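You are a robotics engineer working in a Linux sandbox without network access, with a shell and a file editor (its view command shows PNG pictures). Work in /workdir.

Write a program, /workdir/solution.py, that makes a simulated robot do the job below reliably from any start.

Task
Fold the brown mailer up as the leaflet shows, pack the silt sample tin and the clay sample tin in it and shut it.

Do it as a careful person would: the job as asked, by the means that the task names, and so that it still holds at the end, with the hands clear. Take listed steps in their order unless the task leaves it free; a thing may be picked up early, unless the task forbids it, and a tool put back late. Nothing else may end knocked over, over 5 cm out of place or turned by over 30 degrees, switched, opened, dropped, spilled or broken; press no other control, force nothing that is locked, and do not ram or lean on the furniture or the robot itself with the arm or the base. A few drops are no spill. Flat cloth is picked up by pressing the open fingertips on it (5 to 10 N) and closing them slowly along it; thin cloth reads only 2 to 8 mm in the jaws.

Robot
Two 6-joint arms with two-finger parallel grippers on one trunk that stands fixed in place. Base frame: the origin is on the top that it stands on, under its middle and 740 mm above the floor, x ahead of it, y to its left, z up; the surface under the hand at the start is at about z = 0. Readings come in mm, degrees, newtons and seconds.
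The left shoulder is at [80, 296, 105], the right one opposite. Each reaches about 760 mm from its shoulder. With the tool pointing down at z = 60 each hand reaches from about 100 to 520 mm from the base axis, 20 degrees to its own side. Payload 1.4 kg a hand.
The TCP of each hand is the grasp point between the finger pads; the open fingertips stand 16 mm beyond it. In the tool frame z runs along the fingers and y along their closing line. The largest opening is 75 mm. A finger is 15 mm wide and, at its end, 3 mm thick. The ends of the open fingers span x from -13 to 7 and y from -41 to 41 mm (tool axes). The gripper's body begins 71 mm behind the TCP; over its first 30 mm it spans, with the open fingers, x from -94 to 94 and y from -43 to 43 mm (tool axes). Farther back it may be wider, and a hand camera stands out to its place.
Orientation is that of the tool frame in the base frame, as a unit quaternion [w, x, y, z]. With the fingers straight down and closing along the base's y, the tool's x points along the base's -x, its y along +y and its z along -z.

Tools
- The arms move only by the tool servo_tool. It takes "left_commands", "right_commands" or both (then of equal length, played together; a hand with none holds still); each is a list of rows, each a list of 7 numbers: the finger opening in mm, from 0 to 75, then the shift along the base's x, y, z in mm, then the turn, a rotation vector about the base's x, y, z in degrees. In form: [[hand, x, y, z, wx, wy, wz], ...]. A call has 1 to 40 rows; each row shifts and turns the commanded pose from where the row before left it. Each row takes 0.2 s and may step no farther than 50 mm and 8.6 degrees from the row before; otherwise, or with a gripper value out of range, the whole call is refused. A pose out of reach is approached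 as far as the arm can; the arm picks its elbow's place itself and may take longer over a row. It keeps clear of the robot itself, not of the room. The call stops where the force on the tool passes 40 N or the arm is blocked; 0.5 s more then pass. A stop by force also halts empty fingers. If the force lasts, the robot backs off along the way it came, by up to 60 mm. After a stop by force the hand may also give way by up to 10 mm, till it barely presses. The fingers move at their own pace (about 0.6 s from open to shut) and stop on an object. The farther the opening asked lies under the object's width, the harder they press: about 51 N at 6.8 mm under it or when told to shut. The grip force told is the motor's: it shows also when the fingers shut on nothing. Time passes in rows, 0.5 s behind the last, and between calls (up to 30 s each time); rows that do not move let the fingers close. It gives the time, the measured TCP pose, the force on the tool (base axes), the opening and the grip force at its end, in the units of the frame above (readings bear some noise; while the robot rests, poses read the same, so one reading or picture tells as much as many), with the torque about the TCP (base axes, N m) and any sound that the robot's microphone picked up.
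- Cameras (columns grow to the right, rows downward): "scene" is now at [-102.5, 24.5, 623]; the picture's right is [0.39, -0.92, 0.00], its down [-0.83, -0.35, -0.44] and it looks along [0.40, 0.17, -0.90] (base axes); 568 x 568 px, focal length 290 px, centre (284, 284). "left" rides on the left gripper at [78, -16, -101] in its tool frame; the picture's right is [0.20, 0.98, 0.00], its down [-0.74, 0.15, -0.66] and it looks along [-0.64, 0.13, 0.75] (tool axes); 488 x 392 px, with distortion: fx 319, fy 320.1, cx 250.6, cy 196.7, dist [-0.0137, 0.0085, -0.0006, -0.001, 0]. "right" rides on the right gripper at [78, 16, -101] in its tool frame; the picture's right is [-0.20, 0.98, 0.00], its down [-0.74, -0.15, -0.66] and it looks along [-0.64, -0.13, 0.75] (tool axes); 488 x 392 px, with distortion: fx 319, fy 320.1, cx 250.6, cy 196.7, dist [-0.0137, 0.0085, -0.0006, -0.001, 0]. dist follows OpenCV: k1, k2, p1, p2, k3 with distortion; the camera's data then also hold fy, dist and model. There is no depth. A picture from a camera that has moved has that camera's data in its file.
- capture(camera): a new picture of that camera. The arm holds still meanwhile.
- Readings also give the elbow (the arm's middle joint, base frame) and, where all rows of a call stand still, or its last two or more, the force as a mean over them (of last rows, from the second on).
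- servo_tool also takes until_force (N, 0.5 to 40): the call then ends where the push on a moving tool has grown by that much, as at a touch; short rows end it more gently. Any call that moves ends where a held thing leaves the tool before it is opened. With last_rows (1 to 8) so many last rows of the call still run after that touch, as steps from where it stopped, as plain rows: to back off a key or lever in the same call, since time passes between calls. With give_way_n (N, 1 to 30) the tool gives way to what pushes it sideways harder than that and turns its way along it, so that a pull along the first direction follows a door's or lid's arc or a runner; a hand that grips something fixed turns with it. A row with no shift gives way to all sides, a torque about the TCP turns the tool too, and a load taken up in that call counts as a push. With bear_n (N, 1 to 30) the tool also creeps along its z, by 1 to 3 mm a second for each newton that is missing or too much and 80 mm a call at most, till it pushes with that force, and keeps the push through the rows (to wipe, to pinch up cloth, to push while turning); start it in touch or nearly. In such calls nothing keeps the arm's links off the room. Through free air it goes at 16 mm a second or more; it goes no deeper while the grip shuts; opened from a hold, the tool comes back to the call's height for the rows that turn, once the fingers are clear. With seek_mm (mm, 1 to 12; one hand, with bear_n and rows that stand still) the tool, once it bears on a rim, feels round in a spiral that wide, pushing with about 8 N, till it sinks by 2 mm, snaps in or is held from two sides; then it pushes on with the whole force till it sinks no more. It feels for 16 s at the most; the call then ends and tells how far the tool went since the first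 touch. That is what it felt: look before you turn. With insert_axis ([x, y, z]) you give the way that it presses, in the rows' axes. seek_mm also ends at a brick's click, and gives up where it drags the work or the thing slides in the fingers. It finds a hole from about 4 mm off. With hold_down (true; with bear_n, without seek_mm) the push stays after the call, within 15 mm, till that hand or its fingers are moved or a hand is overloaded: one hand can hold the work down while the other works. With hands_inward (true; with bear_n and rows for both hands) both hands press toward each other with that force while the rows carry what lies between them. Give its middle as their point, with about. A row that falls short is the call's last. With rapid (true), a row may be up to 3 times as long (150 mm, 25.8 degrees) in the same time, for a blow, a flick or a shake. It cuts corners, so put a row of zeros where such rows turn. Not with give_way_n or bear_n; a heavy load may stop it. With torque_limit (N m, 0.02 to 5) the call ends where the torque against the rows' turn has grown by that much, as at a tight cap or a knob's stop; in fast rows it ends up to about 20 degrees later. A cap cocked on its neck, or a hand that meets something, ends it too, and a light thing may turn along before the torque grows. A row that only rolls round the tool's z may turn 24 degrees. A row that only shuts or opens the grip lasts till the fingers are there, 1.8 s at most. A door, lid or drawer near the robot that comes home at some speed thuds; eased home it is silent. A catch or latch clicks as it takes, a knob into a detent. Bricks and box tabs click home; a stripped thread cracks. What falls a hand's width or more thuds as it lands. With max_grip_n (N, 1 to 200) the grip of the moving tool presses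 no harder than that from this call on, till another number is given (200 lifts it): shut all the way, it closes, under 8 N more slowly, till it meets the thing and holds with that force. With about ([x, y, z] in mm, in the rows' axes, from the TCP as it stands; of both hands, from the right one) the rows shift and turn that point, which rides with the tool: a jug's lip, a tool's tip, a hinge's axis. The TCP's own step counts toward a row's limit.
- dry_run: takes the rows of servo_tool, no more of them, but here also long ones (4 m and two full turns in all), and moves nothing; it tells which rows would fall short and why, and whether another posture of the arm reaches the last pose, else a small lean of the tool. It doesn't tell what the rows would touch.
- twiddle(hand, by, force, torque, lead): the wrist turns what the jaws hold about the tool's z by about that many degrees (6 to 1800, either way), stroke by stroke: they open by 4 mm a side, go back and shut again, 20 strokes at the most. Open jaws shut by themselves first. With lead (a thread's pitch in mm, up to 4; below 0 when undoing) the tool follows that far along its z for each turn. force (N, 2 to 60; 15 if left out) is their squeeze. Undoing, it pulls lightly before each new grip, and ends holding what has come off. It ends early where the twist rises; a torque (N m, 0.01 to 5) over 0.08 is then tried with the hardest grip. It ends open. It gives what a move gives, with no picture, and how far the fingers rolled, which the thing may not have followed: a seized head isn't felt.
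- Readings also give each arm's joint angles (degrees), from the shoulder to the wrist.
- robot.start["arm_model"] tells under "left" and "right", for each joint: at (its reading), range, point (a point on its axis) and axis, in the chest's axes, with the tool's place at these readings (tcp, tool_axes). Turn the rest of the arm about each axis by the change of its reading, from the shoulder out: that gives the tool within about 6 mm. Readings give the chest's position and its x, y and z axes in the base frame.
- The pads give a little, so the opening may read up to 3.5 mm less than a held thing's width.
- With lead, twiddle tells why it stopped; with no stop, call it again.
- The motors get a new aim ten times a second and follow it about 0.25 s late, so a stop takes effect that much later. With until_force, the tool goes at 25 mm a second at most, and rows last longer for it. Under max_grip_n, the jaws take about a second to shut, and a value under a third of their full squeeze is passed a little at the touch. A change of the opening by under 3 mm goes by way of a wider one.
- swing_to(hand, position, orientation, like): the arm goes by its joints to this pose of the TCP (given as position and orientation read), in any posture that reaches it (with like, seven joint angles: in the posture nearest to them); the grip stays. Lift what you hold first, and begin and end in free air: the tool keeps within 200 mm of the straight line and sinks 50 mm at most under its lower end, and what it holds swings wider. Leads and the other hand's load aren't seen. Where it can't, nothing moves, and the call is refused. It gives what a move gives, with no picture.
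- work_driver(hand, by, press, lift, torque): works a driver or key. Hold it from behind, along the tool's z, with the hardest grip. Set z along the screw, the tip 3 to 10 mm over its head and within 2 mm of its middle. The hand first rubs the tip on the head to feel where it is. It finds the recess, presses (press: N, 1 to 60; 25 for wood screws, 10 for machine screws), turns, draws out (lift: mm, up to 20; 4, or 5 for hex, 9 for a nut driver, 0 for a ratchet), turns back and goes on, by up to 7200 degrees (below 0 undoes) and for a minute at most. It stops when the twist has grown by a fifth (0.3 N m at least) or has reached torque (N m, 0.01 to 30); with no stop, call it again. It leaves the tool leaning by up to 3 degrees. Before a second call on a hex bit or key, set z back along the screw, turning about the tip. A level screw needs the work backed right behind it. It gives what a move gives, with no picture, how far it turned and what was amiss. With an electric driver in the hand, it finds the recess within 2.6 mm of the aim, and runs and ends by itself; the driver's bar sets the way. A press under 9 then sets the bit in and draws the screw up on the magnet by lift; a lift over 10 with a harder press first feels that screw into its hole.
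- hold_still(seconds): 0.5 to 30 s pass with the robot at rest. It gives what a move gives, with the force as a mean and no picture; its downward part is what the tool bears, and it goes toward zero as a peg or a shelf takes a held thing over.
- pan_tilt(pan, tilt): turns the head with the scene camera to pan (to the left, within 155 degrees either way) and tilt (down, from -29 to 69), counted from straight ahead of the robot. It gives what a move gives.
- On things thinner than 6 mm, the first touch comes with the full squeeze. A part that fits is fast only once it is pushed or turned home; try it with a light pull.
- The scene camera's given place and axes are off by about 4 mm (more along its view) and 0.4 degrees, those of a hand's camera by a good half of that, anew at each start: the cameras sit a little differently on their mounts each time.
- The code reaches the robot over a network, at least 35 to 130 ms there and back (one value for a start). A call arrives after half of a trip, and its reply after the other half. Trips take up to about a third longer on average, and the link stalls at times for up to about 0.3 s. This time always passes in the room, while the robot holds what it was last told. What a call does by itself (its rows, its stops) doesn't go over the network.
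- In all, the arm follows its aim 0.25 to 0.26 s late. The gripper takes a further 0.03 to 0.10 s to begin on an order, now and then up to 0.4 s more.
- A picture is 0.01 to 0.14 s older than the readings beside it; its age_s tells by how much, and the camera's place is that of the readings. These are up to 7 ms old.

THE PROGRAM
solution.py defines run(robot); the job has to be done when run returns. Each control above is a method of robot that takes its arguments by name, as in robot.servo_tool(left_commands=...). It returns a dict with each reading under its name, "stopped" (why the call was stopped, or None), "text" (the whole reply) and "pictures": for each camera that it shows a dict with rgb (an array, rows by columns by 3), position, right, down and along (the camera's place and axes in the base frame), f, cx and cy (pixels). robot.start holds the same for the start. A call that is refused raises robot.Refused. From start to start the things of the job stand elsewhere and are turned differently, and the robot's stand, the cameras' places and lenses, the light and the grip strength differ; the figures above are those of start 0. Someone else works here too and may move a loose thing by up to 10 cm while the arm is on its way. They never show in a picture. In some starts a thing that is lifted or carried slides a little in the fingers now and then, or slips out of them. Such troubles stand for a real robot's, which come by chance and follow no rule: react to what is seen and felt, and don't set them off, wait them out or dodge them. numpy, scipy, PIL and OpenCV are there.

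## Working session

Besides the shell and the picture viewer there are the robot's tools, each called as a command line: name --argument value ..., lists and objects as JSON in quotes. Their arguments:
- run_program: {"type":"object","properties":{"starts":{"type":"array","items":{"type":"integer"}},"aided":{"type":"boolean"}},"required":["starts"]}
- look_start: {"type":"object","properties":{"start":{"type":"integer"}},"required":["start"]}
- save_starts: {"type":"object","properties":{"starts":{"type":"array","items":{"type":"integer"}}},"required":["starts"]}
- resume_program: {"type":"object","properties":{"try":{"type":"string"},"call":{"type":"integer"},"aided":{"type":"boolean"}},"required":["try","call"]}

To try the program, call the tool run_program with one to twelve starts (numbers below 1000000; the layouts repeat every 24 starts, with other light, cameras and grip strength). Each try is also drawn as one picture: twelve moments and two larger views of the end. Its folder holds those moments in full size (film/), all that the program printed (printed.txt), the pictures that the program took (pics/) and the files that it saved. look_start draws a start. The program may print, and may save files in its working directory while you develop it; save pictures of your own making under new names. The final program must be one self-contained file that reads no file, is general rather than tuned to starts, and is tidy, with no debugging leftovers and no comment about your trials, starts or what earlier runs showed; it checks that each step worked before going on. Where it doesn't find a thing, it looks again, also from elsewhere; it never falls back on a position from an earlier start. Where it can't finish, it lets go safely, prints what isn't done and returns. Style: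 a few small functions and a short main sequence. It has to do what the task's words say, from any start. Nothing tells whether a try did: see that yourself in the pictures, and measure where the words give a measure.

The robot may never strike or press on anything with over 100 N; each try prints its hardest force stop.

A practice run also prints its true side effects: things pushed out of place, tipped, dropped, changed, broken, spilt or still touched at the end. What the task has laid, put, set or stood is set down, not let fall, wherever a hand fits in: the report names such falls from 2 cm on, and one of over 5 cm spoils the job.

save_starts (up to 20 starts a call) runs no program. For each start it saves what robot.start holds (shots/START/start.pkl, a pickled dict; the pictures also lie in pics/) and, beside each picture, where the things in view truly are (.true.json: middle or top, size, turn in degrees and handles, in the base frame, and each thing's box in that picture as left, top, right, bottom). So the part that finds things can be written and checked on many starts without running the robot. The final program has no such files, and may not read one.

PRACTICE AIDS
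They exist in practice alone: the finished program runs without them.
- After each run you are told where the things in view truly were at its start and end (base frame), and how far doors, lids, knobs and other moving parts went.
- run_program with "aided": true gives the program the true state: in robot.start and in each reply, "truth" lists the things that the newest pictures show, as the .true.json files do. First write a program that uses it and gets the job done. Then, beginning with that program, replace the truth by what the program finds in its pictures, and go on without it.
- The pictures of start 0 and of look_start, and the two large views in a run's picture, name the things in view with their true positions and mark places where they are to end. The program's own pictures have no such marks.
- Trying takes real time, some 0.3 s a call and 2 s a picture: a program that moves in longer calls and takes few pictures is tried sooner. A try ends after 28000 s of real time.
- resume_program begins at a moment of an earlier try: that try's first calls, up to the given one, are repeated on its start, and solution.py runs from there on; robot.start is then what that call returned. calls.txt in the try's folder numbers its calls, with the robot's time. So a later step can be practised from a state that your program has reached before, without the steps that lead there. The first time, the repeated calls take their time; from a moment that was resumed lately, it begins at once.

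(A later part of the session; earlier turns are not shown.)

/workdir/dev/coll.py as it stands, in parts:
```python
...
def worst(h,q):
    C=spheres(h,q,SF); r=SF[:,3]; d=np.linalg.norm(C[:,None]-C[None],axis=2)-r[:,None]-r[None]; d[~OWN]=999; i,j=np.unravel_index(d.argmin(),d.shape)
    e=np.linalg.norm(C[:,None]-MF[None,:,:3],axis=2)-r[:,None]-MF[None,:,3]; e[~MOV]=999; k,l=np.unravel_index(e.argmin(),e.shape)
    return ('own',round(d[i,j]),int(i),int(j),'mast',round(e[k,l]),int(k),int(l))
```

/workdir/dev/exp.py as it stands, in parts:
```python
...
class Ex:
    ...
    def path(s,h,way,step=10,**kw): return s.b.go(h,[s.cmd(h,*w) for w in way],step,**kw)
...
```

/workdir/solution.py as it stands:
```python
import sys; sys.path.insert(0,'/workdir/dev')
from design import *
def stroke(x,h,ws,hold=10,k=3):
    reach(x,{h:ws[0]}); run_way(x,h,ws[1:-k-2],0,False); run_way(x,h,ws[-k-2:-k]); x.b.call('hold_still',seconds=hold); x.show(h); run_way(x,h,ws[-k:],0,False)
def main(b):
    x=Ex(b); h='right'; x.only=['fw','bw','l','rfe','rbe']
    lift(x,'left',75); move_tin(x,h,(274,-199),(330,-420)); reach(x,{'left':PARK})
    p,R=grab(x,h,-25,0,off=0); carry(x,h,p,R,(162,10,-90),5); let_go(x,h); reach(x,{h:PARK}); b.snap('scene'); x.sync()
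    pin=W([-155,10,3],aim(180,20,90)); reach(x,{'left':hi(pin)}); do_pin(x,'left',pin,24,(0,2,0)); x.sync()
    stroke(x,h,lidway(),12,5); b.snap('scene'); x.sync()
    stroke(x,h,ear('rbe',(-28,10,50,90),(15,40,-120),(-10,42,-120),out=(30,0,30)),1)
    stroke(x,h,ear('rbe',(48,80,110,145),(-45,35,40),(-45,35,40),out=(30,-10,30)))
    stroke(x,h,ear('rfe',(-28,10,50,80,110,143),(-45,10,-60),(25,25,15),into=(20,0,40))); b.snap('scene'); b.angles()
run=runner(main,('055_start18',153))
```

```bash
cd /workdir; cat dev/kin.py dev/cal.py dev/card.py dev/coll.py dev/mock.py dev/flat.py dev/cam.py dev/errfit.py
```

```text
import numpy as np
from scipy.spatial.transform import Rotation as Rot
def q2R(q): return Rot.from_quat([q[1],q[2],q[3],q[0]]).as_matrix()
def rot(axis,deg):
    a=np.asarray(axis,float); return Rot.from_rotvec(a/np.linalg.norm(a)*np.radians(deg)).as_matrix()
def unit(a):
    a=np.asarray(a,float); return a/np.linalg.norm(a)
X,Y,Z=np.eye(3)
SIDE={'left':1,'right':-1}
L1,L2,A2=264.0,252.24,13.76
L3=73.5; TOFF=np.array([44.2,0,166.5])
LO=np.array([-148,-88,2,-88,2,-118.]); HI=np.array([173,118,175,88,178,118.])
def frames(h,q):
    """q: six joint readings. returns joint points, axes, tcp, R"""
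    s=SIDE[h]
    R=rot(Z,-s*q[0]); p0=np.array([60,300*s,64.]); P=[p0];A=[-s*Z]
    p=p0+R@np.array([20,0,41.]); P.append(p);A.append(R@Y)
    R1=R@rot(Y,q[1]); p=p+R1@Z*L1; P.append(p);A.append(R@Y)
    R2=R1@rot(Y,q[2]); p=p+R2@rot(Y,-A2)@Z*L2; P.append(p);A.append(R@Y)
    R3=R2@rot(Y,q[3]); p=p+R3@Z*L3; P.append(p);A.append(-s*R3@X)
    R4=R3@rot(X,-s*(q[4]-90)); P.append(p);A.append(-s*R4@Z)
    R5=R4@rot(Z,-s*q[5])
    return np.array(P),np.array(A),p+R5@TOFF,R5
def fk(h,q): return frames(h,q)[2:]
def ik(h,p,R):
    s=SIDE[h]; W=p-R@TOFF; d=W[:2]-[60,300*s]; yaw=np.degrees(np.arctan2(d[1],d[0]))
    Rl=rot(Z,-yaw)@R; z=Rl[:,2]
    a=np.degrees(np.arcsin(np.clip(-z[1],-1,1))); pit=np.degrees(np.arctan2(z[0],z[2]))
    if pit<-45: pit+=360
    M=(rot(Y,pit)@rot(X,a)).T@Rl; roll=np.degrees(np.arctan2(M[1,0],M[0,0]))
    r=np.hypot(*d)-20-L3*np.sin(np.radians(pit)); zz=W[2]-105-L3*np.cos(np.radians(pit))
    D=np.hypot(r,zz); c=(D*D-L1*L1-L2*L2)/(2*L1*L2)
    e=np.arccos(np.clip(c,-1,1))
    sh=np.degrees(np.arctan2(r,zz)-np.arctan2(L2*np.sin(e),L1+L2*np.cos(e)))
    el=np.degrees(e)+A2
    q=np.array([-s*yaw,sh,el,pit-sh-el,90-s*a,-s*roll])
    m=min((q-LO).min(),(HI-q).min())
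    if c>0.97: m=min(m,(0.97-c)*100)
    return q,m
def six(j): j=np.array(j,float); return j[[0,1,3,4,5,6]]
def tool(z,x):
    z=unit(z); x=np.asarray(x,float); x=unit(x-z*(x@z)); return np.column_stack([x,np.cross(z,x),z])
CAMP={'left':np.array([78,-16,-101.]),'right':np.array([78,16,-101.])}
from flat import *
def grav(h,q):
    P,A,p,R=frames(h,q)
    M=[((P[1]+P[2])/2,1.4,1),((P[2]+P[3])/2,1.0,2),((P[3]+P[4])/2,.45,3),(P[4]+R[:,2]*20,.4,4),(P[4]+R[:,2]*90+R[:,0]*10,.7,5)]
    return np.array([sum(np.cross(c-P[j],-Z*m*9.81e-3)@A[j] for c,m,k in M if k>=j) for j in range(6)])
def true_tool(h,p,R,th):
    q=ik(h,p,R)[0]; p0,R0=fk(h,q+th[:6]+np.r_[0,th[17:21],0]*grav(h,q)); B=Rv(np.r_[th[15:17],0]); o=np.array([60,300*SIDE[h],0])
    return o+th[12:15]+B@(p0-o),B@R0
def true_cam(h,c,p,R,th):
    pt,Rt=true_tool(h,p,R,th); d=dict(c); d['position']=pt+Rt@(R.T@(np.array(c['position'])-p)+th[6:9]); T=Rt@Rv(th[9:12])@R.T
    for k in('right','down','along'): d[k]=T@c[k]
    return d,T
def read_for(h,p,R,th):
    a,A=p,R
    for _ in range(4):
        t,T=true_tool(h,a,A,th); a=a+p-t; A=R@T.T@A
    return a,A
if __name__=='__main__':
    D=pickle.load(open('/tmp/D.pkl','rb')); TH={}
    for h in H:
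        E=[d for d in D if d['h']==h and d['n']>60 and d['st']==18]
        def f(th):
            o=[]
            for d in E:
                c,T=true_cam(h,d['c'],*epose(d,h),th); o.append(np.linalg.cholesky(np.linalg.inv(d['cov'])).T@(np.r_[c['position']-d['c']['position'],rv(T)]-d['x']))
            return np.r_[np.concatenate(o)/4,(th-np.r_[np.zeros(17),.1,.1,.6,.6])/np.r_[[3]*6,[2]*3,[.3]*3,[8]*3,1,1,.1,.1,.3,.5]]
        TH[h]=least_squares(f,np.zeros(21),method='lm').x; print(TH[h])
    pickle.dump(TH,open('/workdir/dev/th18.pkl','wb'))
from coll import *
# name: parent, hinge point, outward direction, polygon
PAN={'b':(None,None,None,[(-88,-54),(88,-54),(88,54),(-88,54)]),
'fw':('b',(0,-54),(0,-1),[(-85,-108.5),(85,-108.5),(85,-54),(-85,-54)]),
'bw':('b',(0,54),(0,1),[(-85,54),(85,54),(85,109),(-85,109)]),
'l':('bw',(0,108.9),(0,1),[(-77,109),(77,109),(77,213.6),(-77,213.6)]),
'tf':('l',(0,213.6),(0,1),[(-72,213.6),(72,213.6),(72,245),(56,262),(-56,262),(-72,245)])}
for k,s in (('l',-1),('r',1)):
    m=lambda P,t=1:[(s*u,t*v) for u,v in P][::s*t]
    ear=[(85,56),(133,56),(133,90),(109,105),(85,106.5)]
    PAN.update({k+'fe':('fw',(85*s,0),(s,0),m(ear,-1)),k+'be':('bw',(85*s,0),(s,0),m(ear)),k+'lw':('l',(77*s,0),(s,0),m([(77,109.5),(95,119),(120,152),(120,186),(77,205)])),
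     k+'ow':('b',(88.3*s,0),(s,0),m([(88.3,-54.3),(143.3,-54.3),(143.3,54.3),(88.3,54.3)])),k+'wt':(k+'ow',(143.3*s,0),(s,0),m([(143.3,-50.5),(150.2,-50.5),(150.2,50.5),(143.3,50.5)])),
     k+'iw':(k+'wt',(150.2*s,0),(s,0),m([(150.2,-50.5),(202,-48),(202,48),(150.2,50.5)]))})
def panels(A):
    T={'b':(np.eye(3),np.zeros(3))}
    for n,(par,c,d,_) in PAN.items():
        if par: c=np.array([*c,1.5]); R=rot(np.cross([*d,0],Z),A.get(n,0)); Rp,tp=T[par]; T[n]=(Rp@R,tp+Rp@(c-R@c))
    return T
def sdf(P,A,skip=()):
    out={}
    for n,(R,t) in panels(A).items():
        if n in skip: continue
        L=(P-t)@R; V=np.array(PAN[n][3],float); E=np.roll(V,-1,0)-V; D=L[:,None,:2]-V; s=np.clip((D*E).sum(2)/(E*E).sum(1),0,1)
        d=np.linalg.norm(D-s[...,None]*E,axis=2).min(1); d[(E[:,0]*D[...,1]-E[:,1]*D[...,0]>=0).all(1)]=0
        out[n]=np.hypot(d,L[:,2]-1.5)-1.5
    return out
import functools
@functools.cache
def cloud(h,g):
    """points and radii of the hand in the tool frame"""
    P=[]
    for z in np.arange(14,-63,-6.):
        x0=np.interp(-z,[-14,11,50,62],[-4.5,-28,-55,-70]); t=np.interp(-z,[-14,11,50,62],[2.6,7,22,25])
        P+=[(x,y*(g/2+k),z,0) for x in np.linspace(x0,6.5,int((6.5-x0)/8)+2) for y in(1,-1) for k in(0,t)]
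    P+=[(x,y,z,0) for x in np.linspace(-94,7,13) for y in np.linspace(-43,43,11) for z in(-62,-74,-85)]
    S=np.array([(-44,0,-100,30),(-44,0,-135,32),(-44,0,-166,35),(86,-18,-110,20),(65,-15,-108,10),(45,-12,-108,10),(25,-10,-108,10),(5,-8,-108,10)],float); S[:,1]*=SIDE[h]
    return np.r_[np.array(P),S]
def clear(h,p,R,g,A,skip=(),tipfree=22):
    """p,R: tcp in the mailer frame"""
    C=cloud(h,g); C=C[C[:,2]<14-tipfree]; P=p+C[:,:3]@R.T; D=sdf(P,A,skip); D['table']=P[:,2]
    return {n:((d-C[:,3]).min(),C[(d-C[:,3]).argmin(),:3].round().astype(int).tolist()) for n,d in D.items()}
if __name__=='__main__': print(np.c_[LK,SF].round()[LK>=4], MF[:5].round())
from lib import *
def links(h,q):
    s=SIDE[h]; R=rot(Z,-s*q[0]); p=np.array([60,300*s,105.])+R@[20,0,0]; R1=R@rot(Y,q[1]); p2=p+R1@Z*L1; R2=R1@rot(Y,q[2]); p3=p2+R2@rot(Y,-A2)@Z*L2
    R3=R2@rot(Y,q[3]); p4=p3+R3@Z*L3; R4=R3@rot(X,-s*(q[4]-90)); R5=R4@rot(Z,-s*q[5]); M=np.diag([1,s,1.])
    return np.array([[60,300*s,0],p,p,p2,p3,p4,p4+R5@TOFF]),np.array([M,R@M,R1@M,R2@M,R3@M,R4@M,R5@M])
S0=[(0,0,0,20,45),(0,0,-60,-10,35),(0,0,60,-10,35),(0,0,0,55,40),(1,0,0,0,50)]+[(2,0,0,z,36) for z in (50,100,150,200)]+[(2,0,0,264,50),(3,-50,0,10,42)]+[(3,-60,0,z,33) for z in (60,110,160,205)]+[(4,0,0,0,42),(4,-20,0,35,35),(4,-65,0,73,35),(4,-40,0,73,35),(5,0,0,0,35),(5,0,0,35,32)]+[(6,-44,0,-100,33),(6,-75,20,-68,24),(6,-75,-20,-68,24),(6,-15,20,-68,24),(6,-15,-20,-68,24),(6,-45,0,-45,22),(6,-15,0,-38,22),(6,-12,0,-12,15),(6,0,0,8,8),(6,86,-18,-110,22),(6,45,-12,-108,10),(6,10,-8,-108,10)]
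S0=np.array(S0,float); LK=S0[:,0].astype(int)
MAST=np.array([(0,0,25,42)]+[(-z*.2,0,z,27) for z in range(70,600,40)],float)
OWN=np.array([[a>=4 and b<=2 for b in LK] for a in LK]); MOV=LK>=2
def spheres(h,q,S):
    P,R=links(h,q); return P[LK]+np.einsum('nij,nj->ni',R[LK],S[:,:3])
try: SF,MF=pickle.load(open('/workdir/dev/coll.pkl','rb'))
except Exception: pass
def gaps(Q):
    C={h:spheres(h,q,SF) for h,q in Q.items()}; d=lambda a,ra,b,rb:np.linalg.norm(a[:,None]-b[None],axis=2)-ra[:,None]-rb[None]; r=SF[:,3]; o={}
    for h in C: o[h]=min(d(C[h],r,C[h],r)[OWN].min(),d(C[h][MOV],r[MOV],MF[:,:3],MF[:,3]).min())
    if len(C)==2: o['both']=d(C['left'],r,C['right'],r).min()
    return o
if __name__=='__main__':
    import re,glob
    from scipy.optimize import minimize
    from collections import Counter
    D=sum([pickle.load(open(f,'rb')) for f in glob.glob('/workdir/runs/*/dry.pkl')],[]); A=[];why=Counter()
    for Q,q0,t in D:
        n=len(list(Q.values())[0]); f=sorted((int(a),b) for a,b in re.findall(r'\(row (\d+): ([^;]*)',t)); k=f[0][0]-1 if f else n
        if f: why[f[0][1]]+=1
        def add(i,y):
            L=[links(h,Q[h][i] if h in Q else q0[h]) for h in H]; A.append(([l[0] for l in L],[l[1] for l in L],y))
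        if f and 'meet' in f[0][1] and k>=7: add(k,-1)
        for i in (k-1,k-3):
            if i>=6: add(i,1)
    print(why); P=np.array([a[0] for a in A])[:,:,LK]; R=np.array([a[1] for a in A])[:,:,LK]; y=np.array([a[2] for a in A]); n=len(LK); m=len(MAST)
    I,J=np.nonzero(OWN); mi,mj=np.nonzero(np.outer(MOV,np.ones(m))); bi,bj=np.nonzero(np.outer(LK>=2,LK>=0))
    I,J=np.r_[I,I+n,mi,mi+n,bi],np.r_[J,J+n,mj+2*n,mj+2*n,bj+n]
    x0=np.r_[S0[:,1:].ravel(),MAST.ravel()]; N=np.arange(len(y))
    def world(x):
        S=x[:4*n].reshape(n,4); M=x[4*n:].reshape(m,4); C=(P+np.einsum('ahnij,nj->ahni',R,S[:,:3])).reshape(len(y),2*n,3)
        return np.concatenate([C,np.broadcast_to(M[:,:3],(len(y),m,3))],1),np.r_[S[:,3],S[:,3],M[:,3]]
    x=x0.copy()
    for rnd in range(4):
        C,r=world(x); K=np.array([np.argsort(np.linalg.norm(c[I]-c[J],axis=1)-r[I]-r[J])[:14] for c in C]); i,j=I[K],J[K]
        def f(x):
            C,r=world(x); v=C[N[:,None],i]-C[N[:,None],j]; L=np.linalg.norm(v,axis=2); d=L-r[i]-r[j]; w=np.exp(-(d-d.min(1)[:,None])/1.); g=d.min(1)-np.log(w.sum(1)); w/=w.sum(1)[:,None]
            z=-y*g/2.5; wt=np.where(y<0,2,1); l=np.logaddexp(0,z); dg=wt*-y/2.5/(1+np.exp(-z))/(1+l/3); G=np.zeros_like(C); gr=np.zeros(len(r)); u=(dg[:,None]*w)
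            np.add.at(G,(N[:,None],i),u[...,None]*v/L[...,None]); np.add.at(G,(N[:,None],j),-u[...,None]*v/L[...,None]); np.add.at(gr,i,-u); np.add.at(gr,j,-u)
            gS=np.c_[np.einsum('ahnij,ahni->nj',R,G[:,:2*n].reshape(-1,2,n,3)),gr[:n]+gr[n:2*n]]; gM=np.c_[G[:,2*n:].sum(0),gr[2*n:]]; f.g=g
            return (wt*3*np.log1p(l/3)).sum()+((x-x0)**2).sum()/200,np.r_[gS.ravel(),gM.ravel()]+(x-x0)/100
        x=minimize(f,x,jac=True,method='L-BFGS-B',options=dict(maxiter=120)).x; f(x)
        print('hit',np.percentile(f.g[y<0],[50,90,97,100]),'free',np.percentile(f.g[y>0],[0,1,3,10]))
    S=x[:4*n].reshape(n,4); M=x[4*n:].reshape(m,4); pickle.dump((S,M),open('/workdir/dev/coll.pkl','wb')); print(np.c_[LK,S].round().astype(int).tolist(),M.round().astype(int).tolist())
def worst(h,q):
    C=spheres(h,q,SF); r=SF[:,3]; d=np.linalg.norm(C[:,None]-C[None],axis=2)-r[:,None]-r[None]; d[~OWN]=999; i,j=np.unravel_index(d.argmin(),d.shape)
    e=np.linalg.norm(C[:,None]-MF[None,:,:3],axis=2)-r[:,None]-MF[None,:,3]; e[~MOV]=999; k,l=np.unravel_index(e.argmin(),e.shape)
    return ('own',round(d[i,j]),int(i),int(j),'mast',round(e[k,l]),int(k),int(l))
import sys,runpy,os
sys.path.insert(0,'/workdir/dev')
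from coll import *
def hull(h,g):
    s=SIDE[h]; P=[(x,y*(g/2+t),z) for y in(1,-1) for x,t,z in((-28,7,-11),(7,7,-11),(-55,22,-50),(7,25,-52))]
    return np.array(P+[(x,y,z) for x in(-94,7) for y in(-43,43) for z in(-62,-80)]+[(86+a,-18*s+b,-110+c) for a in(-15,15) for b in(-15,15) for c in(-15,15)])
class Mock:
    class Refused(Exception): pass
    mock=True
    def __init__(s,st,cmd=None):
        s.start=st; s.r={k:v for k,v in st.items() if k[:4] in('left','righ','cloc')}; s.p=cmd or {h:(np.array(st[h+'_position']),q2R(st[h+'_orientation'])) for h in H}; s.n=0; s.g={h:75 for h in H}; s.t=0
    def reply(s):
        s.n+=1; r=dict(s.r,text='',stopped=None,pictures={c:None for c in('scene','left','right')},clock=s.t); r['pictures']={}
        for h,(p,R) in s.p.items():
            q=Rot.from_matrix(R).as_quat(); j=ik(h,p,R)[0]; r[h+'_position']=p; r[h+'_orientation']=[q[3],*q[:3]]; r[h+'_joint angles']=np.insert(j,2,0); r[h+'_finger_gap']=s.g[h]
        return r
    def servo_tool(s,**kw):
        rows={h:kw[h+'_commands'] for h in H if h+'_commands' in kw}; W={}
        for k in range(len(list(rows.values())[0])):
            for h,v in rows.items():
                r=np.array(v[k]); assert np.linalg.norm(r[1:4])<=50 and np.linalg.norm(r[4:])<=8.6,r; p,R=s.p[h]; s.p[h]=(p+r[1:4],Rv(r[4:])@R); s.g[h]=r[0]
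            I={h:ik(h,*s.p[h]) for h in H}; G=gaps({h:I[h][0] for h in H}); s.t+=.2
            for h in H: G['joint '+h]=I[h][1]+5; G['table '+h]=(s.p[h][0]+hull(h,s.g[h])@s.p[h][1].T)[:,2].min()+8
            for a,v in G.items():
                if v<8 and v<W.get(a,(99,))[0]: W[a]=(round(float(v),1),k)
        s.t+=.6
        if W: print('  MOCK call',s.n+1,W)
        return s.reply()
    def capture(s,camera): r=s.reply(); r['pictures']={camera:{}}; return r
    def __getattr__(s,n): return lambda **kw:s.reply()
if __name__=='__main__':
    os.chdir('/tmp'); import json,io,contextlib
    if len(sys.argv)>2:
        e=[e for e in pickle.load(open(f'/workdir/runs/{sys.argv[1]}/log.pkl','rb')) if e['n']==int(sys.argv[2])][-1]
        m=Mock({**e['state'],'clock':0,'truth':list(e['known'].values())},dict(e['cmd'])); m.n=e['n']
    else:
        st=pickle.load(open(f'/workdir/shots/{sys.argv[1]}/start.pkl','rb')); st['truth']=json.load(open(f'/workdir/shots/{sys.argv[1]}/pics/000_scene.true.json'))['things']; m=Mock(st)
    f=io.StringIO()
    try:
        with contextlib.redirect_stdout(f): runpy.run_path('/workdir/solution.py')['run'](m)
    finally: print('\n'.join(l for l in f.getvalue().split('\n') if 'MOCK' in l or 'unreach' in l),'\nmock time',round(m.t),'calls',m.n)
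from cam import *
from scipy.optimize import least_squares
from scipy.ndimage import map_coordinates
HALF=[(0,-97.5),(7,-101),(10.5,-108.5),(85,-108.5),(85,-106.5),(109,-105),(133,-90),(133,-60),(130,-56),(85,-56),(85,-54.3),(143,-54.3),(143,-50.5),(202,-48),(202,48),(143,50.5),(143,54.3),(85,54.3),(85,56),(130,56),(133,60),(133,90),(109,105),(85,106.5),(77,109.5),(85,112),(95,119),(108,134),(120,152),(120,186),(77,205),(77,212),(72,213),(72,236),(69,250),(62,258),(52,262),(0,262)]
def outline(half): return np.array(half+[(-u,v) for u,v in half[-2:0:-1]],float)
def samples(poly,step=4):
    P=[];N=[]
    for a,b in zip(poly,np.roll(poly,-1,0)):
        L=np.linalg.norm(b-a); n=int(round(L/step))
        for k in range(n): P.append(a+(b-a)*(k+.5)/n); N.append(np.array([b[1]-a[1],a[0]-b[0]])/L)
    return np.array(P),np.array(N)
def allsamples(poly):
    P,N=samples(poly,3)
    for a in (1,-1):
        for b in (1,-1):
            q=np.array([(78,17),(78,38.5),(82.5,38.5),(82.5,17)])*[a,b]
            p,n=samples(q if a*b>0 else q[::-1],3); P=np.r_[P,p]; N=np.r_[N,n]
    return P,N
def chroma(rgb):
    f=rgb.astype(np.float32); return f[...,0]-f[...,2]
def moved(c,x):
    R=Rv(x[3:]); d=dict(c); d['position']=np.array(c['position'])+x[:3]
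    for k in('right','down','along'): d[k]=R@c[k]
    return d
def fitcam(c,o,Rm,poly,mask):
    ch=cv2.GaussianBlur(chroma(c['rgb']),(0,0),.8); lvl=np.percentile(ch[mask>0],90)
    br=np.clip((ch/lvl-.45)*5,-1,1)*mask
    best=None; k=.5
    T=np.zeros((int(480*k),int(500*k)),np.float32); cv2.fillPoly(T,[np.round((poly+[250,160])*k).astype(np.int32)],1)
    T=T-.7*(cv2.dilate(T,np.ones((25,25)))-T)
    for a in range(-8,9,2):
        R=rot(Z,a)@Rm; w=warp({**c,'rgb':br.astype(np.float32)},o+3*Z,R[:,0],R[:,1],(-290,290),(-200,360),k)
        m=cv2.matchTemplate(w,T,cv2.TM_CCORR); _,v,_,l=cv2.minMaxLoc(m)
        if best is None or v>best[0]: best=(v,a,R@np.array([l[0]/k-40,l[1]/k-40,0]))
    _,a,t=best; R=rot(Z,-a); x=np.r_[o+R@(np.array(c['position'])-o-t)-c['position'],0,0,-a]
    P,N=allsamples(poly); W=o+np.c_[P,np.full(len(P),3.)]@Rm.T; NW=np.c_[N,np.zeros(len(P))]@Rm.T; TW=np.cross(Z,NW)
    for w in (20,14,10,6,4,3):
        d=moved(c,x); uv=proj(d,W); t=proj(d,W+TW)-uv; n=np.c_[t[:,1],-t[:,0]]; n/=np.linalg.norm(n,axis=1)[:,None]
        n*=np.sign(((proj(d,W+NW)-uv)*n).sum(1))[:,None]
        s=np.arange(-w-2,w+2.01,.5); G=uv[:,None]+n[:,None]*s[None,:,None]
        v=map_coordinates(ch,[G[...,1],G[...,0]],order=1); ok=map_coordinates(mask,[G[...,1],G[...,0]],order=0).min(1)>0
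        g=(v[:,:-4]-v[:,4:]); j=g[:,1:-1].argmax(1)+1; I=np.arange(len(j)); g0,g1,g2=g[I,j-1],g[I,j],g[I,j+1]
        off=s[j+2]+.5*np.clip(.5*(g0-g2)/np.minimum(g0-2*g1+g2,-1e-6),-1,1); ok&=(g1>.25*lvl)&((W-d['position'])@d['along']>30)
        tgt=(uv+n*off[:,None])[ok]; n=n[ok]; Wk=W[ok]
        f=lambda x:np.r_[((proj(moved(c,x),Wk)-tgt)*n).sum(1),x*.02]
        r=least_squares(f,x,loss='cauchy',f_scale=max(.5,w/6)); x=r.x
    cov=np.linalg.inv(r.jac.T@r.jac)
    global LAST; LAST=(np.nonzero(ok)[0],r.fun[:-6]/np.linalg.norm(proj(d,Wk+NW[ok])-proj(d,Wk),axis=1))
    return x,ok.sum(),np.median(np.abs(r.fun[:-6])),cov
def gripmask(C,h):
    m=np.median([chroma(e['c']['rgb']) for e in C if e['cam']==h],0); m=np.percentile([chroma(e['c']['rgb']) for e in C if e['cam']==h],90,axis=0)
    return cv2.erode((m>25).astype(np.uint8),np.ones((7,7)))
import cv2, json, pickle, glob
from lib import *
def proj(c,P):
    P=np.atleast_2d(P)-np.array(c['position']); x=P@c['right']; y=P@c['down']; z=P@c['along']; x=x/z;y=y/z
    if 'dist' in c:
        k1,k2,p1,p2,k3=c['dist']; r=x*x+y*y; d=1+k1*r+k2*r*r+k3*r**3
        x,y=x*d+2*p1*x*y+p2*(r+2*x*x),y*d+p1*(r+2*y*y)+2*p2*x*y
    return np.column_stack([c['f']*x+c['cx'],c.get('fy',c['f'])*y+c['cy']])
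def loadrun(n,st="*"):
    d=glob.glob(f'/workdir/runs/{n:03d}_start{st}')[0]; L=pickle.load(open(d+'/log.pkl','rb'))
    fs=[f for f in sorted(glob.glob(d+'/pics/*.png'),key=lambda f:int(f.split('/')[-1].split('_')[0])) if '/000_' not in f]
    caps=[e for e in L if e['name']=='capture']
    for e,f in zip(caps,fs[-len(caps):]):
        e['cam']=list(e['cams'])[0]; e['c']=dict(e['cams'][e['cam']]); e['c']['rgb']=cv2.imread(f)[:,:,::-1].copy(); e['file']=f
    return L,caps
def epose(e,h): return np.array(e['state'][h+'_position']),q2R(e['state'][h+'_orientation'])
def warp(c,o,a,b,ar,br,k=4):
    A,B=np.meshgrid(np.arange(ar[0],ar[1],1/k),np.arange(br[0],br[1],1/k))
    P=o+A[...,None]*a+B[...,None]*b; uv=proj(c,P.reshape(-1,3)).reshape(*A.shape,2).astype(np.float32)
    return cv2.remap(c['rgb'],uv[...,0],uv[...,1],cv2.INTER_CUBIC)
def grid(im,ar,br,k,step=10,col=(0,255,255)):
    o=im.copy()
    for a in range(int(np.ceil(ar[0]/step))*step,ar[1],step):
        x=int((a-ar[0])*k); cv2.line(o,(x,0),(x,o.shape[0]),col,1)
    for a in range(int(np.ceil(br[0]/step))*step,br[1],step):
        x=int((a-br[0])*k); cv2.line(o,(0,x),(o.shape[1],x),col,1)
    o=cv2.addWeighted(o,.25,im,.75,0)
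    for a in range(int(np.ceil(ar[0]/step/2))*step*2,ar[1],step*2): cv2.putText(o,str(a),(int((a-ar[0])*k),12),0,.4,(255,0,0))
    for a in range(int(np.ceil(br[0]/step/2))*step*2,br[1],step*2): cv2.putText(o,str(a),(0,int((a-br[0])*k)),0,.4,(255,0,0))
    return o
def out(im,f='/tmp/m.png'): cv2.imwrite(f,im[:,:,::-1])
from flat import *
D=pickle.load(open('/tmp/D.pkl','rb'))
def grav(h,q):
    P,A,p,R=frames(h,q)
    M=[((P[1]+P[2])/2,1.4,1),((P[2]+P[3])/2,1.0,2),((P[3]+P[4])/2,.45,3),(P[4]+R[:,2]*20,.4,4),(P[4]+R[:,2]*90+R[:,0]*10,.7,5)]
    return np.array([sum(np.cross(c-P[j],-Z*m*9.81e-3)@A[j] for c,m,k in M if k>=j) for j in range(6)])
SZ=dict(off=6,cam=6,sag=4,play=5,dir=6,scale=6,base=5,sin=12,link=18,tilt=12,bt=3)
def model(d,h,par):
    g=lambda k:par.get(k,np.zeros(SZ[k])); q=d['q']
    dq=g('off')+np.r_[0,g('sag'),0]*d['g']+np.r_[0,g('play')]*np.tanh(d['g']/.05)+g('dir')*d['dir']+g('scale')*(q-[40,20,90,50,90,0])/100+g('sin')[:6]*np.sin(np.radians(q))+g('sin')[6:]*np.cos(np.radians(q))
    P,A,p,R=d['F']; T=np.eye(3); t=np.zeros(3)
    def comp(T,t,r,c,sh=0): return T@r, t+T@(c-r@c+sh)
    T,t=comp(T,t,Rv(np.r_[g('base')[3:],0]),P[0],g('base')[:3]+g('bt'))
    for j in range(6):
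        e1=d['E'][j]; e2=np.cross(A[j],e1); l=g('link')[3*j:3*j+3]; tl=g('tilt')[2*j:2*j+2]
        T,t=comp(T,t,Rv(A[j]*dq[j]+e1*tl[0]+e2*tl[1]),P[j],l[0]*e1+l[1]*e2+l[2]*A[j])
    c=np.array(d['c']['position'])
    T,t=comp(T,t,Rv(R@g('cam')[3:]),c,R@g('cam')[:3])
    return np.r_[T@c+t-c,rv(T)]
for st in (18,):
  for h in H:
    E=[d for d in D if d['h']==h and d['n']>60 and d['st']==st]
    for d in E:
        d['q']=six(d['state'][h+'_joint angles']); d['g']=grav(h,d['q']); d['W']=np.linalg.cholesky(np.linalg.inv(d['cov'])).T; d['F']=P,A,p,R=frames(h,d['q'])
        d['E']=[A[1],unit(P[2]-P[1]),unit(P[3]-P[2]),unit(P[4]-P[3]),A[5],R[:,0]]
    for i,d in enumerate(E): d['dir']=np.sign(d['q']-E[i-1]['q'])
    B=['off','cam','base']
    for kinds in [['off','cam','bt'],B]+[B+[k] for k in ('sag','play','dir','scale','sin','link','tilt')]+[B+['sag',k] for k in ('play','dir','scale','sin','link','tilt')]:
        ix=np.cumsum([0]+[SZ[k] for k in kinds]); un=lambda s:{k:s[a:b] for k,a,b in zip(kinds,ix,ix[1:])}
        pr=np.concatenate([np.full(SZ[k],.1 if k=='bt' else .5) for k in kinds]); pr[12:15]=.1
        r=least_squares(lambda s:np.r_[np.concatenate([d['W']@(model(d,h,un(s))-d['x']) for d in E]),s*pr],np.zeros(ix[-1]),method='lm',max_nfev=6*ix[-1])
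        e=np.array([model(d,h,un(r.x))-d['x'] for d in E]); tip=np.array([x[:3]+np.cross(np.radians(x[3:]),d['F'][2]-d['c']['position']) for x,d in zip(e,E)])
        print(st,h[0],'+'.join(kinds[2:]),'chi %.1f'%np.sqrt(np.mean(r.fun[:6*len(E)]**2)),'tip',np.round(np.sqrt((tip**2).mean(0)),1).tolist(),np.round(r.x,1).tolist() if kinds[-1]=='sag' else np.round(r.x[ix[-2]:],1).tolist())
```

View /workdir/runs/056_start18/film.png

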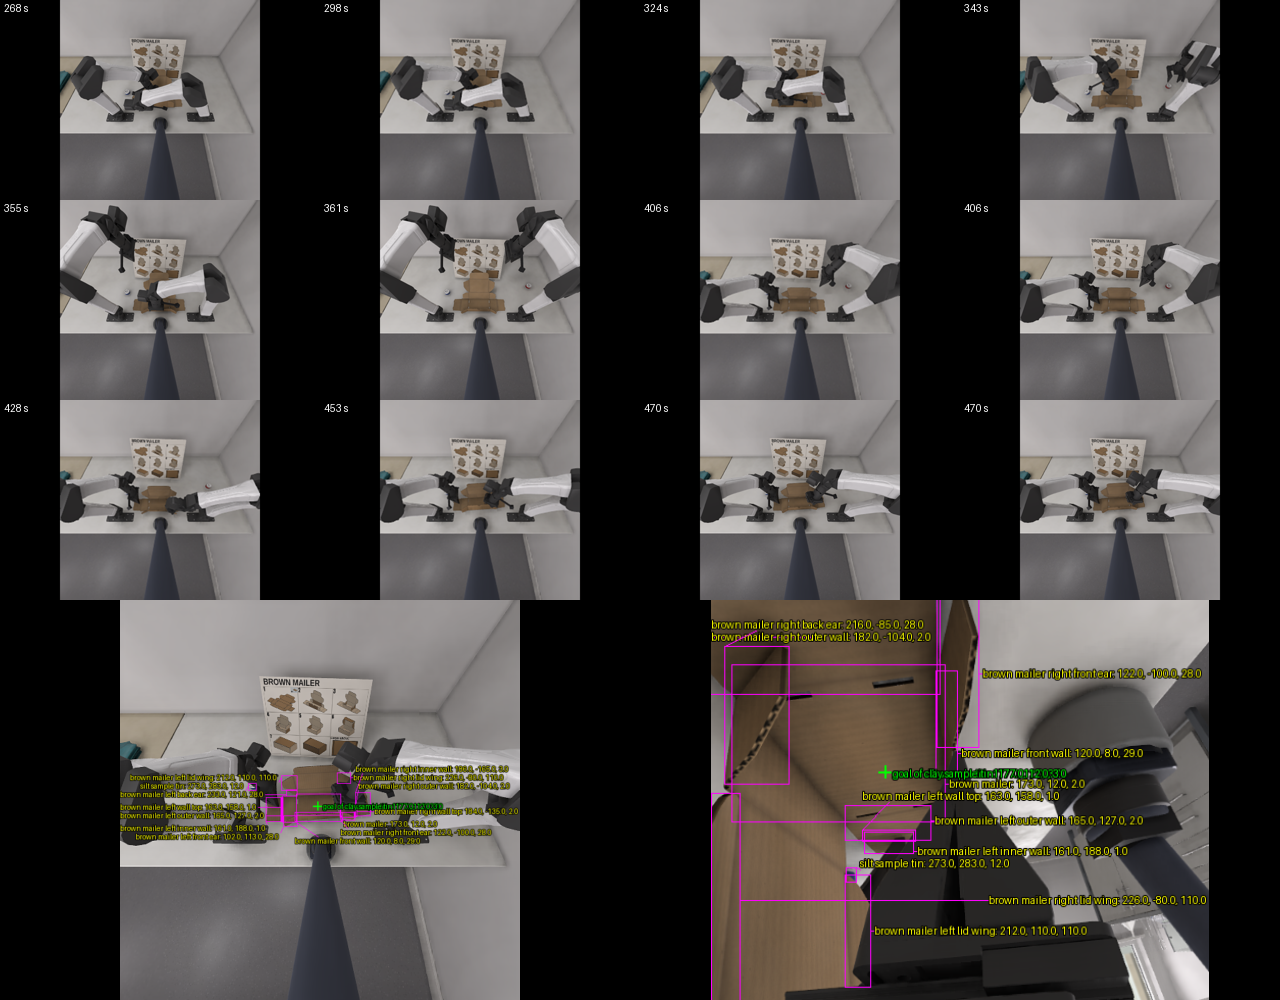

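```bash
cd /workdir; ls runs/056_start18 runs/056_start18/film runs/056_start18/pics; cat runs/056_start18/printed.txt | tail -40
```

```text
runs/056_start18:
calls.txt
film
film.png
log.pkl
pics
printed.txt
solution.py

runs/056_start18/film:
00_268s.png
01_298s.png
02_324s.png
03_343s.png
04_355s.png
05_361s.png
06_406s.png
07_406s.png
08_428s.png
09_453s.png
10_470s.png
11_470s.png

runs/056_start18/pics:
197_scene.json
197_scene.png
200_scene.json
200_scene.png
216_scene.json
216_scene.png
237_scene.json
237_scene.png
159 gap 2.2 r [ 27.3 -58.   26.4] F [-0.7  1.5  5.8]  bw=43 fw=91 l=0 rfe=-25 @189,30,2 -90 t0
162  r [ 27.3 -53.2  26. ] F [-1.1  1.2  1.4]  bw=43 fw=92 l=0 rbe=0 rfe=-25 @160,11,2 -90 t0
168 land 2.7 l [-154.6    8.8    1.8] F [  6.3  -2.6 -14.7]  bw=43 fw=91 l=0 rbe=0 @159,10,2 -90 t0
171 pin l [-156.4    9.2   -0.9] F [  0.3   2.5 -23.3]  bw=43 fw=91 l=0 rbe=0 @159,10,2 -90 t0
174  r [58.6 14.5 42.7] F [  1.   -1.5 -10.5]  bw=139 l=4 rbe=-4 rfe=-25 @159,10,2 -91 t0
175 bw:141 r [59.4  9.1 36.1] F [  0.2  -5.3 -15.6]  bw=145 l=5 rbe=-18 rfe=-25 @159,10,2 -91 t0
176 bw:152 r [61.9  3.9 28.9] F [ -2.2  -9.2 -26.5]  bw=151 fw=86 l=0 rbe=-33 rfe=-25 @159,10,2 -91 t0
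177  r [60.1  3.3 25.8] F [  3.1  -5.6 -15.6]  bw=157 l=-8 rbe=-62 rfe=-25 @159,10,2 -91 t0
178  r [145.9  85.9 130.3] F [ 2.1 -0.1  1.4]  bw=96 l=0 rbe=-34 @159,10,2 -91 t0
181  r [122.9  46.4  23.3] F [-3.6 -3.3 -5.2]  bw=96 rfe=-25 @159,10,2 -91 t0
182 rbe:50 r [113.2  29.3  26. ] F [-24.3  -6.1 -23.1]  bw=95 rfe=-25 @159,10,2 -91 t0
183 rbe:90 r [89.5 17.6 28.6] F [-24.3  -1.5 -22.8]  bw=92 rfe=-25 @159,10,2 -91 t0
184  r [89.4 17.5 28.6] F [-23.4  -1.5 -21.9]  bw=92 rfe=-25 @159,10,2 -91 t0
185  r [148.7  33.9  51.3] F [-11.7  -0.9 -12.2]  bw=92 rfe=-25 @159,10,2 -91 t0
187  r [96.7 17.4 25.7] F [-6.8  8.2 -9.2]  bw=93 rfe=-25 @159,9,2 -91 t0
188 rbe:110 r [97.6 19.4 23.9] F [-14.8  15.3 -19.2]  bw=93 rfe=-25 @160,10,1 -90 t0
189 rbe:145 r [94.  38.7 26.5] F [-18.9  17.1 -24.6]  bw=93 rfe=-25 @174,12,1 -86 t0
190  r [94.1 39.6 26.5] F [-18.2  14.2 -21.1]  bw=93 rfe=-25 @174,12,1 -86 t0
191  r [132.4   7.8  53.1] F [ -5.    9.7 -10.5]  fw=81 rfe=-25 @173,12,2 -86 t0
193  r [ 95.8 -27.6  24.7] F [-0.3  4.3  1.7]  fw=109 rfe=-12 @173,12,2 -86 t0
194 rfe:110 r [ 78.7 -25.9  24.7] F [-1.4  2.9  1.8]  fw=113 rfe=-12 @173,12,2 -86 t0
195 rfe:143 r [ 60.  -38.3  24.7] F [-0.6  2.1  1.9]  bw=91 fw=107 rfe=-16 @173,12,2 -86 t0
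196  r [ 59.6 -38.2  24.9] F [-0.6  2.1  1.7]  bw=91 fw=107 rfe=-16 @173,12,2 -86 t0
197  r [103.5 -28.4  74.4] F [0.9 2.7 3.5]  fw=91 rfe=-14 @173,12,2 -86 t0
  fw=91 lbe=-34 lfe=-25 liw=1 llw=21 lwt=-1 rfe=-14 riw=1 rlw=21 rwt=1 @173,12,2 -86 t0
```

```bash
cd /workdir; cat > /tmp/j.py <<'E'
import sys; sys.path.insert(0,'/workdir/dev')
from design import *
L=pickle.load(open(glob.glob(f'/workdir/runs/{sys.argv[1]}_*/log.pkl')[0],'rb')); h=sys.argv[2]; a,b=map(int,sys.argv[3].split(':'))
for e in L:
    if a<=e['n']<=b and e['name']!='capture':
        q=six(e['state'][h+'_joint angles']); qc=ik(h,*e['cmd'][h])[0]
        print(e['n'],q,qc-q,e['state'][h+'_wrist_force'],coll.worst(h,q))
E
python3 /tmp/j.py 056 right 179:192; python3 - <<'E'
import cv2,numpy as np
a=[cv2.resize(cv2.imread(f'/workdir/runs/056_start18/film/{n}.png')[150:400,150:568],None,fx=1.6,fy=1.6) for n in('08_428s','09_453s')]
cv2.imwrite('/tmp/m.png',np.hstack(a))
E
```

```text
180 [  9.5   5.3 128.8  50.9  51.3  36.9] [ 0.8  0.5 -1.1  0.9  0.8  0.8] [-0.5, 0.8, 1.2] ('own', 119, 30, 6, 'mast', 222, 29, 0)
181 [ 14.9  -4.4 146.5  32.5  50.3  46.4] [ 0.8  0.9 -1.7  1.5  0.9  0.4] [2.2, -1.4, -0.9] ('own', 94, 15, 5, 'mast', 177, 29, 0)
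182 [ 19.5 -16.8 155.7  23.3  52.   55.1] [ 1.6  0.9 -1.3  1.5  1.3  1. ] [2.1, -1.4, 0.1] ('own', 59, 15, 5, 'mast', 153, 30, 2)
183 [ 30.5 -26.1 161.6  13.3  59.4  68.7] [ 1.3  1.4 -1.5  0.5  1.4  0.7] [1.3, -2.1, 0.9] ('own', 37, 15, 5, 'mast', 118, 30, 2)
184 [ 30.6 -26.1 161.6  13.3  59.4  68.6] [ 1.2  1.4 -1.5  0.5  1.4  0.8] [0.4, -1.9, 0.7] ('own', 37, 15, 5, 'mast', 118, 30, 2)
185 [  8.6 -27.2 153.3  38.5  51.7  43.7] [ 1.7  0.8 -1.5  0.4  1.4  1.3] [0.0, 1.2, -1.0] ('own', 58, 24, 4, 'mast', 178, 30, 2)
186 [ 71.4 -42.8 152.2  41.6 105.9 -63.2] [ 0.6 -0.8  1.4 -2.3  1.   0. ] [0.2, -0.3, -1.3] ('own', 55, 25, 4, 'mast', 115, 23, 0)
187 [ 84.5 -23.3 150.9  26.  112.2 -51.7] [ 0.1 -0.   0.9 -3.4  0.3 -0.2] [1.0, -2.5, -0.8] ('own', 69, 30, 4, 'mast', 50, 23, 0)
188 [ 85.2 -18.3 147.6  29.1 114.1 -50.4] [ 0.1  0.3  1.1 -8.5 -0.7 -1. ] [-9.3, -12.7, 16.9] ('own', 73, 30, 4, 'mast', 45, 23, 0)
189 [ 82.6 -13.2 144.5  29.1 117.1 -52.5] [  0.1   0.3   0.9 -11.3  -4.   -1.6] [-7.9, -15.4, 17.2] ('own', 88, 30, 4, 'mast', 52, 23, 0)
190 [ 82.4 -13.1 144.4  29.1 117.1 -52.6] [  0.3   0.2   1.  -11.3  -4.   -1.5] [-5.0, -11.4, 12.4] ('own', 88, 30, 4, 'mast', 53, 23, 0)
191 [ 86.6 -36.  149.8  41.1 113.  -49.4] [-0.5 -1.   1.  -1.6  0.8 -0.9] [0.3, 0.0, -1.3] ('own', 53, 30, 4, 'mast', 80, 23, 2)
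192 [ 80.8 -22.2 132.3  61.5  96.1  48.7] [ 0.5  1.8 -1.1  0.8  1.   1.1] [0.3, -0.1, 1.1] ('own', 65, 29, 1, 'mast', 85, 29, 0)
```

View /tmp/m.png

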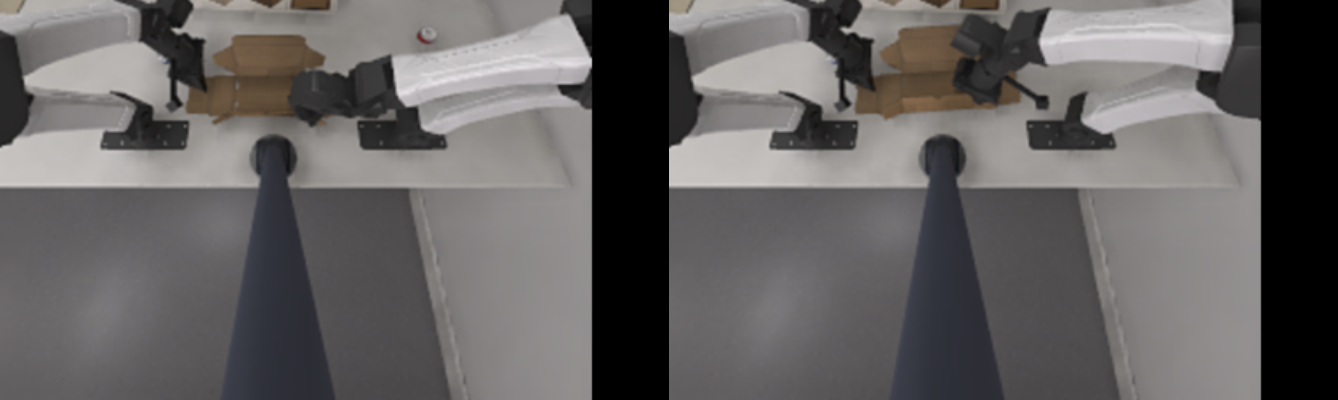

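```bash
cd /workdir; for r in 051 052 053 054; do echo "== $r"; cat runs/${r}_start18/solution.py | tail -n +3; done; tail -22 runs/053_start18/printed.txt
```

```text
== 051
def main(b):
    x=Ex(b); h='right'; x.only=['fw','bw','rfe','rbe','row','rwt','riw']
    ws=rollway(); reach(x,{h:ws[0]}); run_way(x,h,ws[1:2]); p=x.tip('left'); R=O(180,30,180)
    tilt(x,'left',p,R,30,8); x.show('left'); b.snap('scene'); run_way(x,h,ws[2:3]); tilt(x,'left',p,R,0,0,15); x.show('left'); x.sync()
    for w in ws[3:]: run_way(x,h,[w]); b.snap('scene')
    x.path(h,[ws[-1].t()]*4); x.show(h); print(b.r['right_finger_gap']); b.snap('right')
run=runner(main,('050_start18',233))
== 052
def main(b):
    x=Ex(b); h='right'; x.only=['fw','bw','rfe','rbe','row','rwt','riw']
    let_go(x,'left'); reach(x,{'left':[20,0,80,70,90,0]}); b.snap('scene'); x.sync()
    p,R=grab(x,h,-25,0); carry(x,h,p,R,(225,0,-62),5); tumble(x,h,p,R,62); let_go(x,h)
    ws=rollway(); reach(x,{h:ws[0]}); b.snap('scene'); x.sync(); p,R=grab(x,'left',-40,30); x.path('left',[(p,R,0,-Z*15)]); b.snap('scene'); b.angles()
run=runner(main,('050_start18',233))
== 053
def main(b):
    x=Ex(b); h='right'; x.only=['fw','bw','rfe','rbe','row','rwt','riw']
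    ws=rollway(); reach(x,{h:ws[0]}); run_way(x,h,ws[1:3])
    for w in ws[3:]: run_way(x,h,[w]); b.snap('scene')
    x.path(h,[ws[-1].t()]*4); x.show(h); print(b.r['right_finger_gap']); b.snap('right')
run=runner(main,('052_start18',254))
== 054
def main(b):
    x=Ex(b); h='right'; x.only=['bw','rfe','rbe','row','rwt','riw']
    ws=rollway(); reach(x,{h:ws[0]}); run_way(x,h,ws[1:7],0,False); run_way(x,h,ws[7:])
    w=ws[-1]; x.path(h,[w.t()]*3); x.show(h); print(b.r['right_finger_gap'],b.r['right_grip_force'])
    for k in range(3): x.path(h,[(w.p-Z*4*(k+1),w.R,7,[0,0,-3])],2); x.show(h)
    x.path(h,[(w.p,w.R,30)]*4); x.show(h)
run=runner(main,('052_start18',254))
256 row:33 rwt:0.0 riw:0.0 r [198.1 -16.5  26.4] F [1.  1.4 0.7]  bw=76 fw=91 rbe=79 rfe=88 riw=-0 row=33 rwt=0 @214,-9,2 -61 t0
257 row:35 rwt:0.0 riw:0.0 r [172.3 -15.8  34.9] F [ 0.5  0.7 -0.7]  bw=76 fw=91 rbe=79 rfe=88 riw=0 row=36 rwt=1 @214,-9,2 -61 t0
258 row:46 rwt:2.5 riw:2.5 r [154.6 -15.6  53.9] F [-4.3  3.6 -8.7]  bw=76 fw=91 rbe=79 rfe=88 riw=2 row=47 rwt=3 @214,-9,2 -61 t0
260 row:60 rwt:5.0 riw:5.0 r [128.9 -14.8  69.5] F [-10.3  12.7 -21.2]  bw=76 fw=91 rbe=79 rfe=88 riw=6 row=59 rwt=6 @214,-9,2 -61 t0
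262 row:75 rwt:5.0 riw:5.0 r [116.7 -14.7  73.3] F [ -5.3   9.3 -16.8]  bw=76 fw=91 rbe=84 rfe=88 riw=4 row=73 rwt=6 @214,-9,2 -61 t0
264 row:88 rwt:5.0 riw:5.0 r [106.4 -15.9  78.1] F [ -2.7   9.4 -16. ]  bw=76 fw=91 rbe=88 rfe=89 riw=4 row=87 rwt=5 @214,-9,2 -61 t0
266 row:90 rwt:17.5 riw:17.5 r [ 98.6 -16.3  78.7] F [ -2.    8.4 -13.6]  bw=76 fw=91 rbe=91 rfe=91 riw=11 row=91 rwt=21 @214,-9,2 -61 t0
268 row:90 rwt:32.5 riw:32.5 r [ 87.2 -15.   71.2] F [-0.6  4.1 -7.9]  bw=76 fw=91 rbe=96 rfe=91 riw=11 row=90 rwt=58 @214,-9,2 -61 t0
270 row:90 rwt:52.5 riw:52.5 r [ 82.6 -11.7  54. ] F [  3.    5.8 -13.4]  bw=77 fw=91 rbe=92 riw=46 row=88 rwt=67 @214,-9,2 -61 t0
272 row:90 rwt:67.5 riw:67.5 r [ 79.3 -12.4  35.4] F [  3.9   6.2 -13.6]  bw=77 fw=91 rbe=89 riw=77 row=88 rwt=62 @214,-9,2 -61 t0
274 row:90 rwt:80.0 riw:80.0 r [ 79.  -10.5  27.7] F [  3.5   8.8 -17.5]  bw=77 fw=91 rbe=89 riw=99 row=89 rwt=56 @215,-9,2 -61 t0
276 row:90 rwt:90.0 riw:90.0 r [ 85.1 -10.5  25.3] F [  1.2  13.1 -23.8]  bw=78 fw=91 rbe=90 riw=122 row=90 rwt=57 @215,-9,2 -61 t0
278  r [ 85.2 -10.4  25.3] F [  1.1  13.  -23.8]  bw=79 fw=91 rbe=90 riw=122 row=90 rwt=57 @215,-9,2 -61 t0
8.5
```

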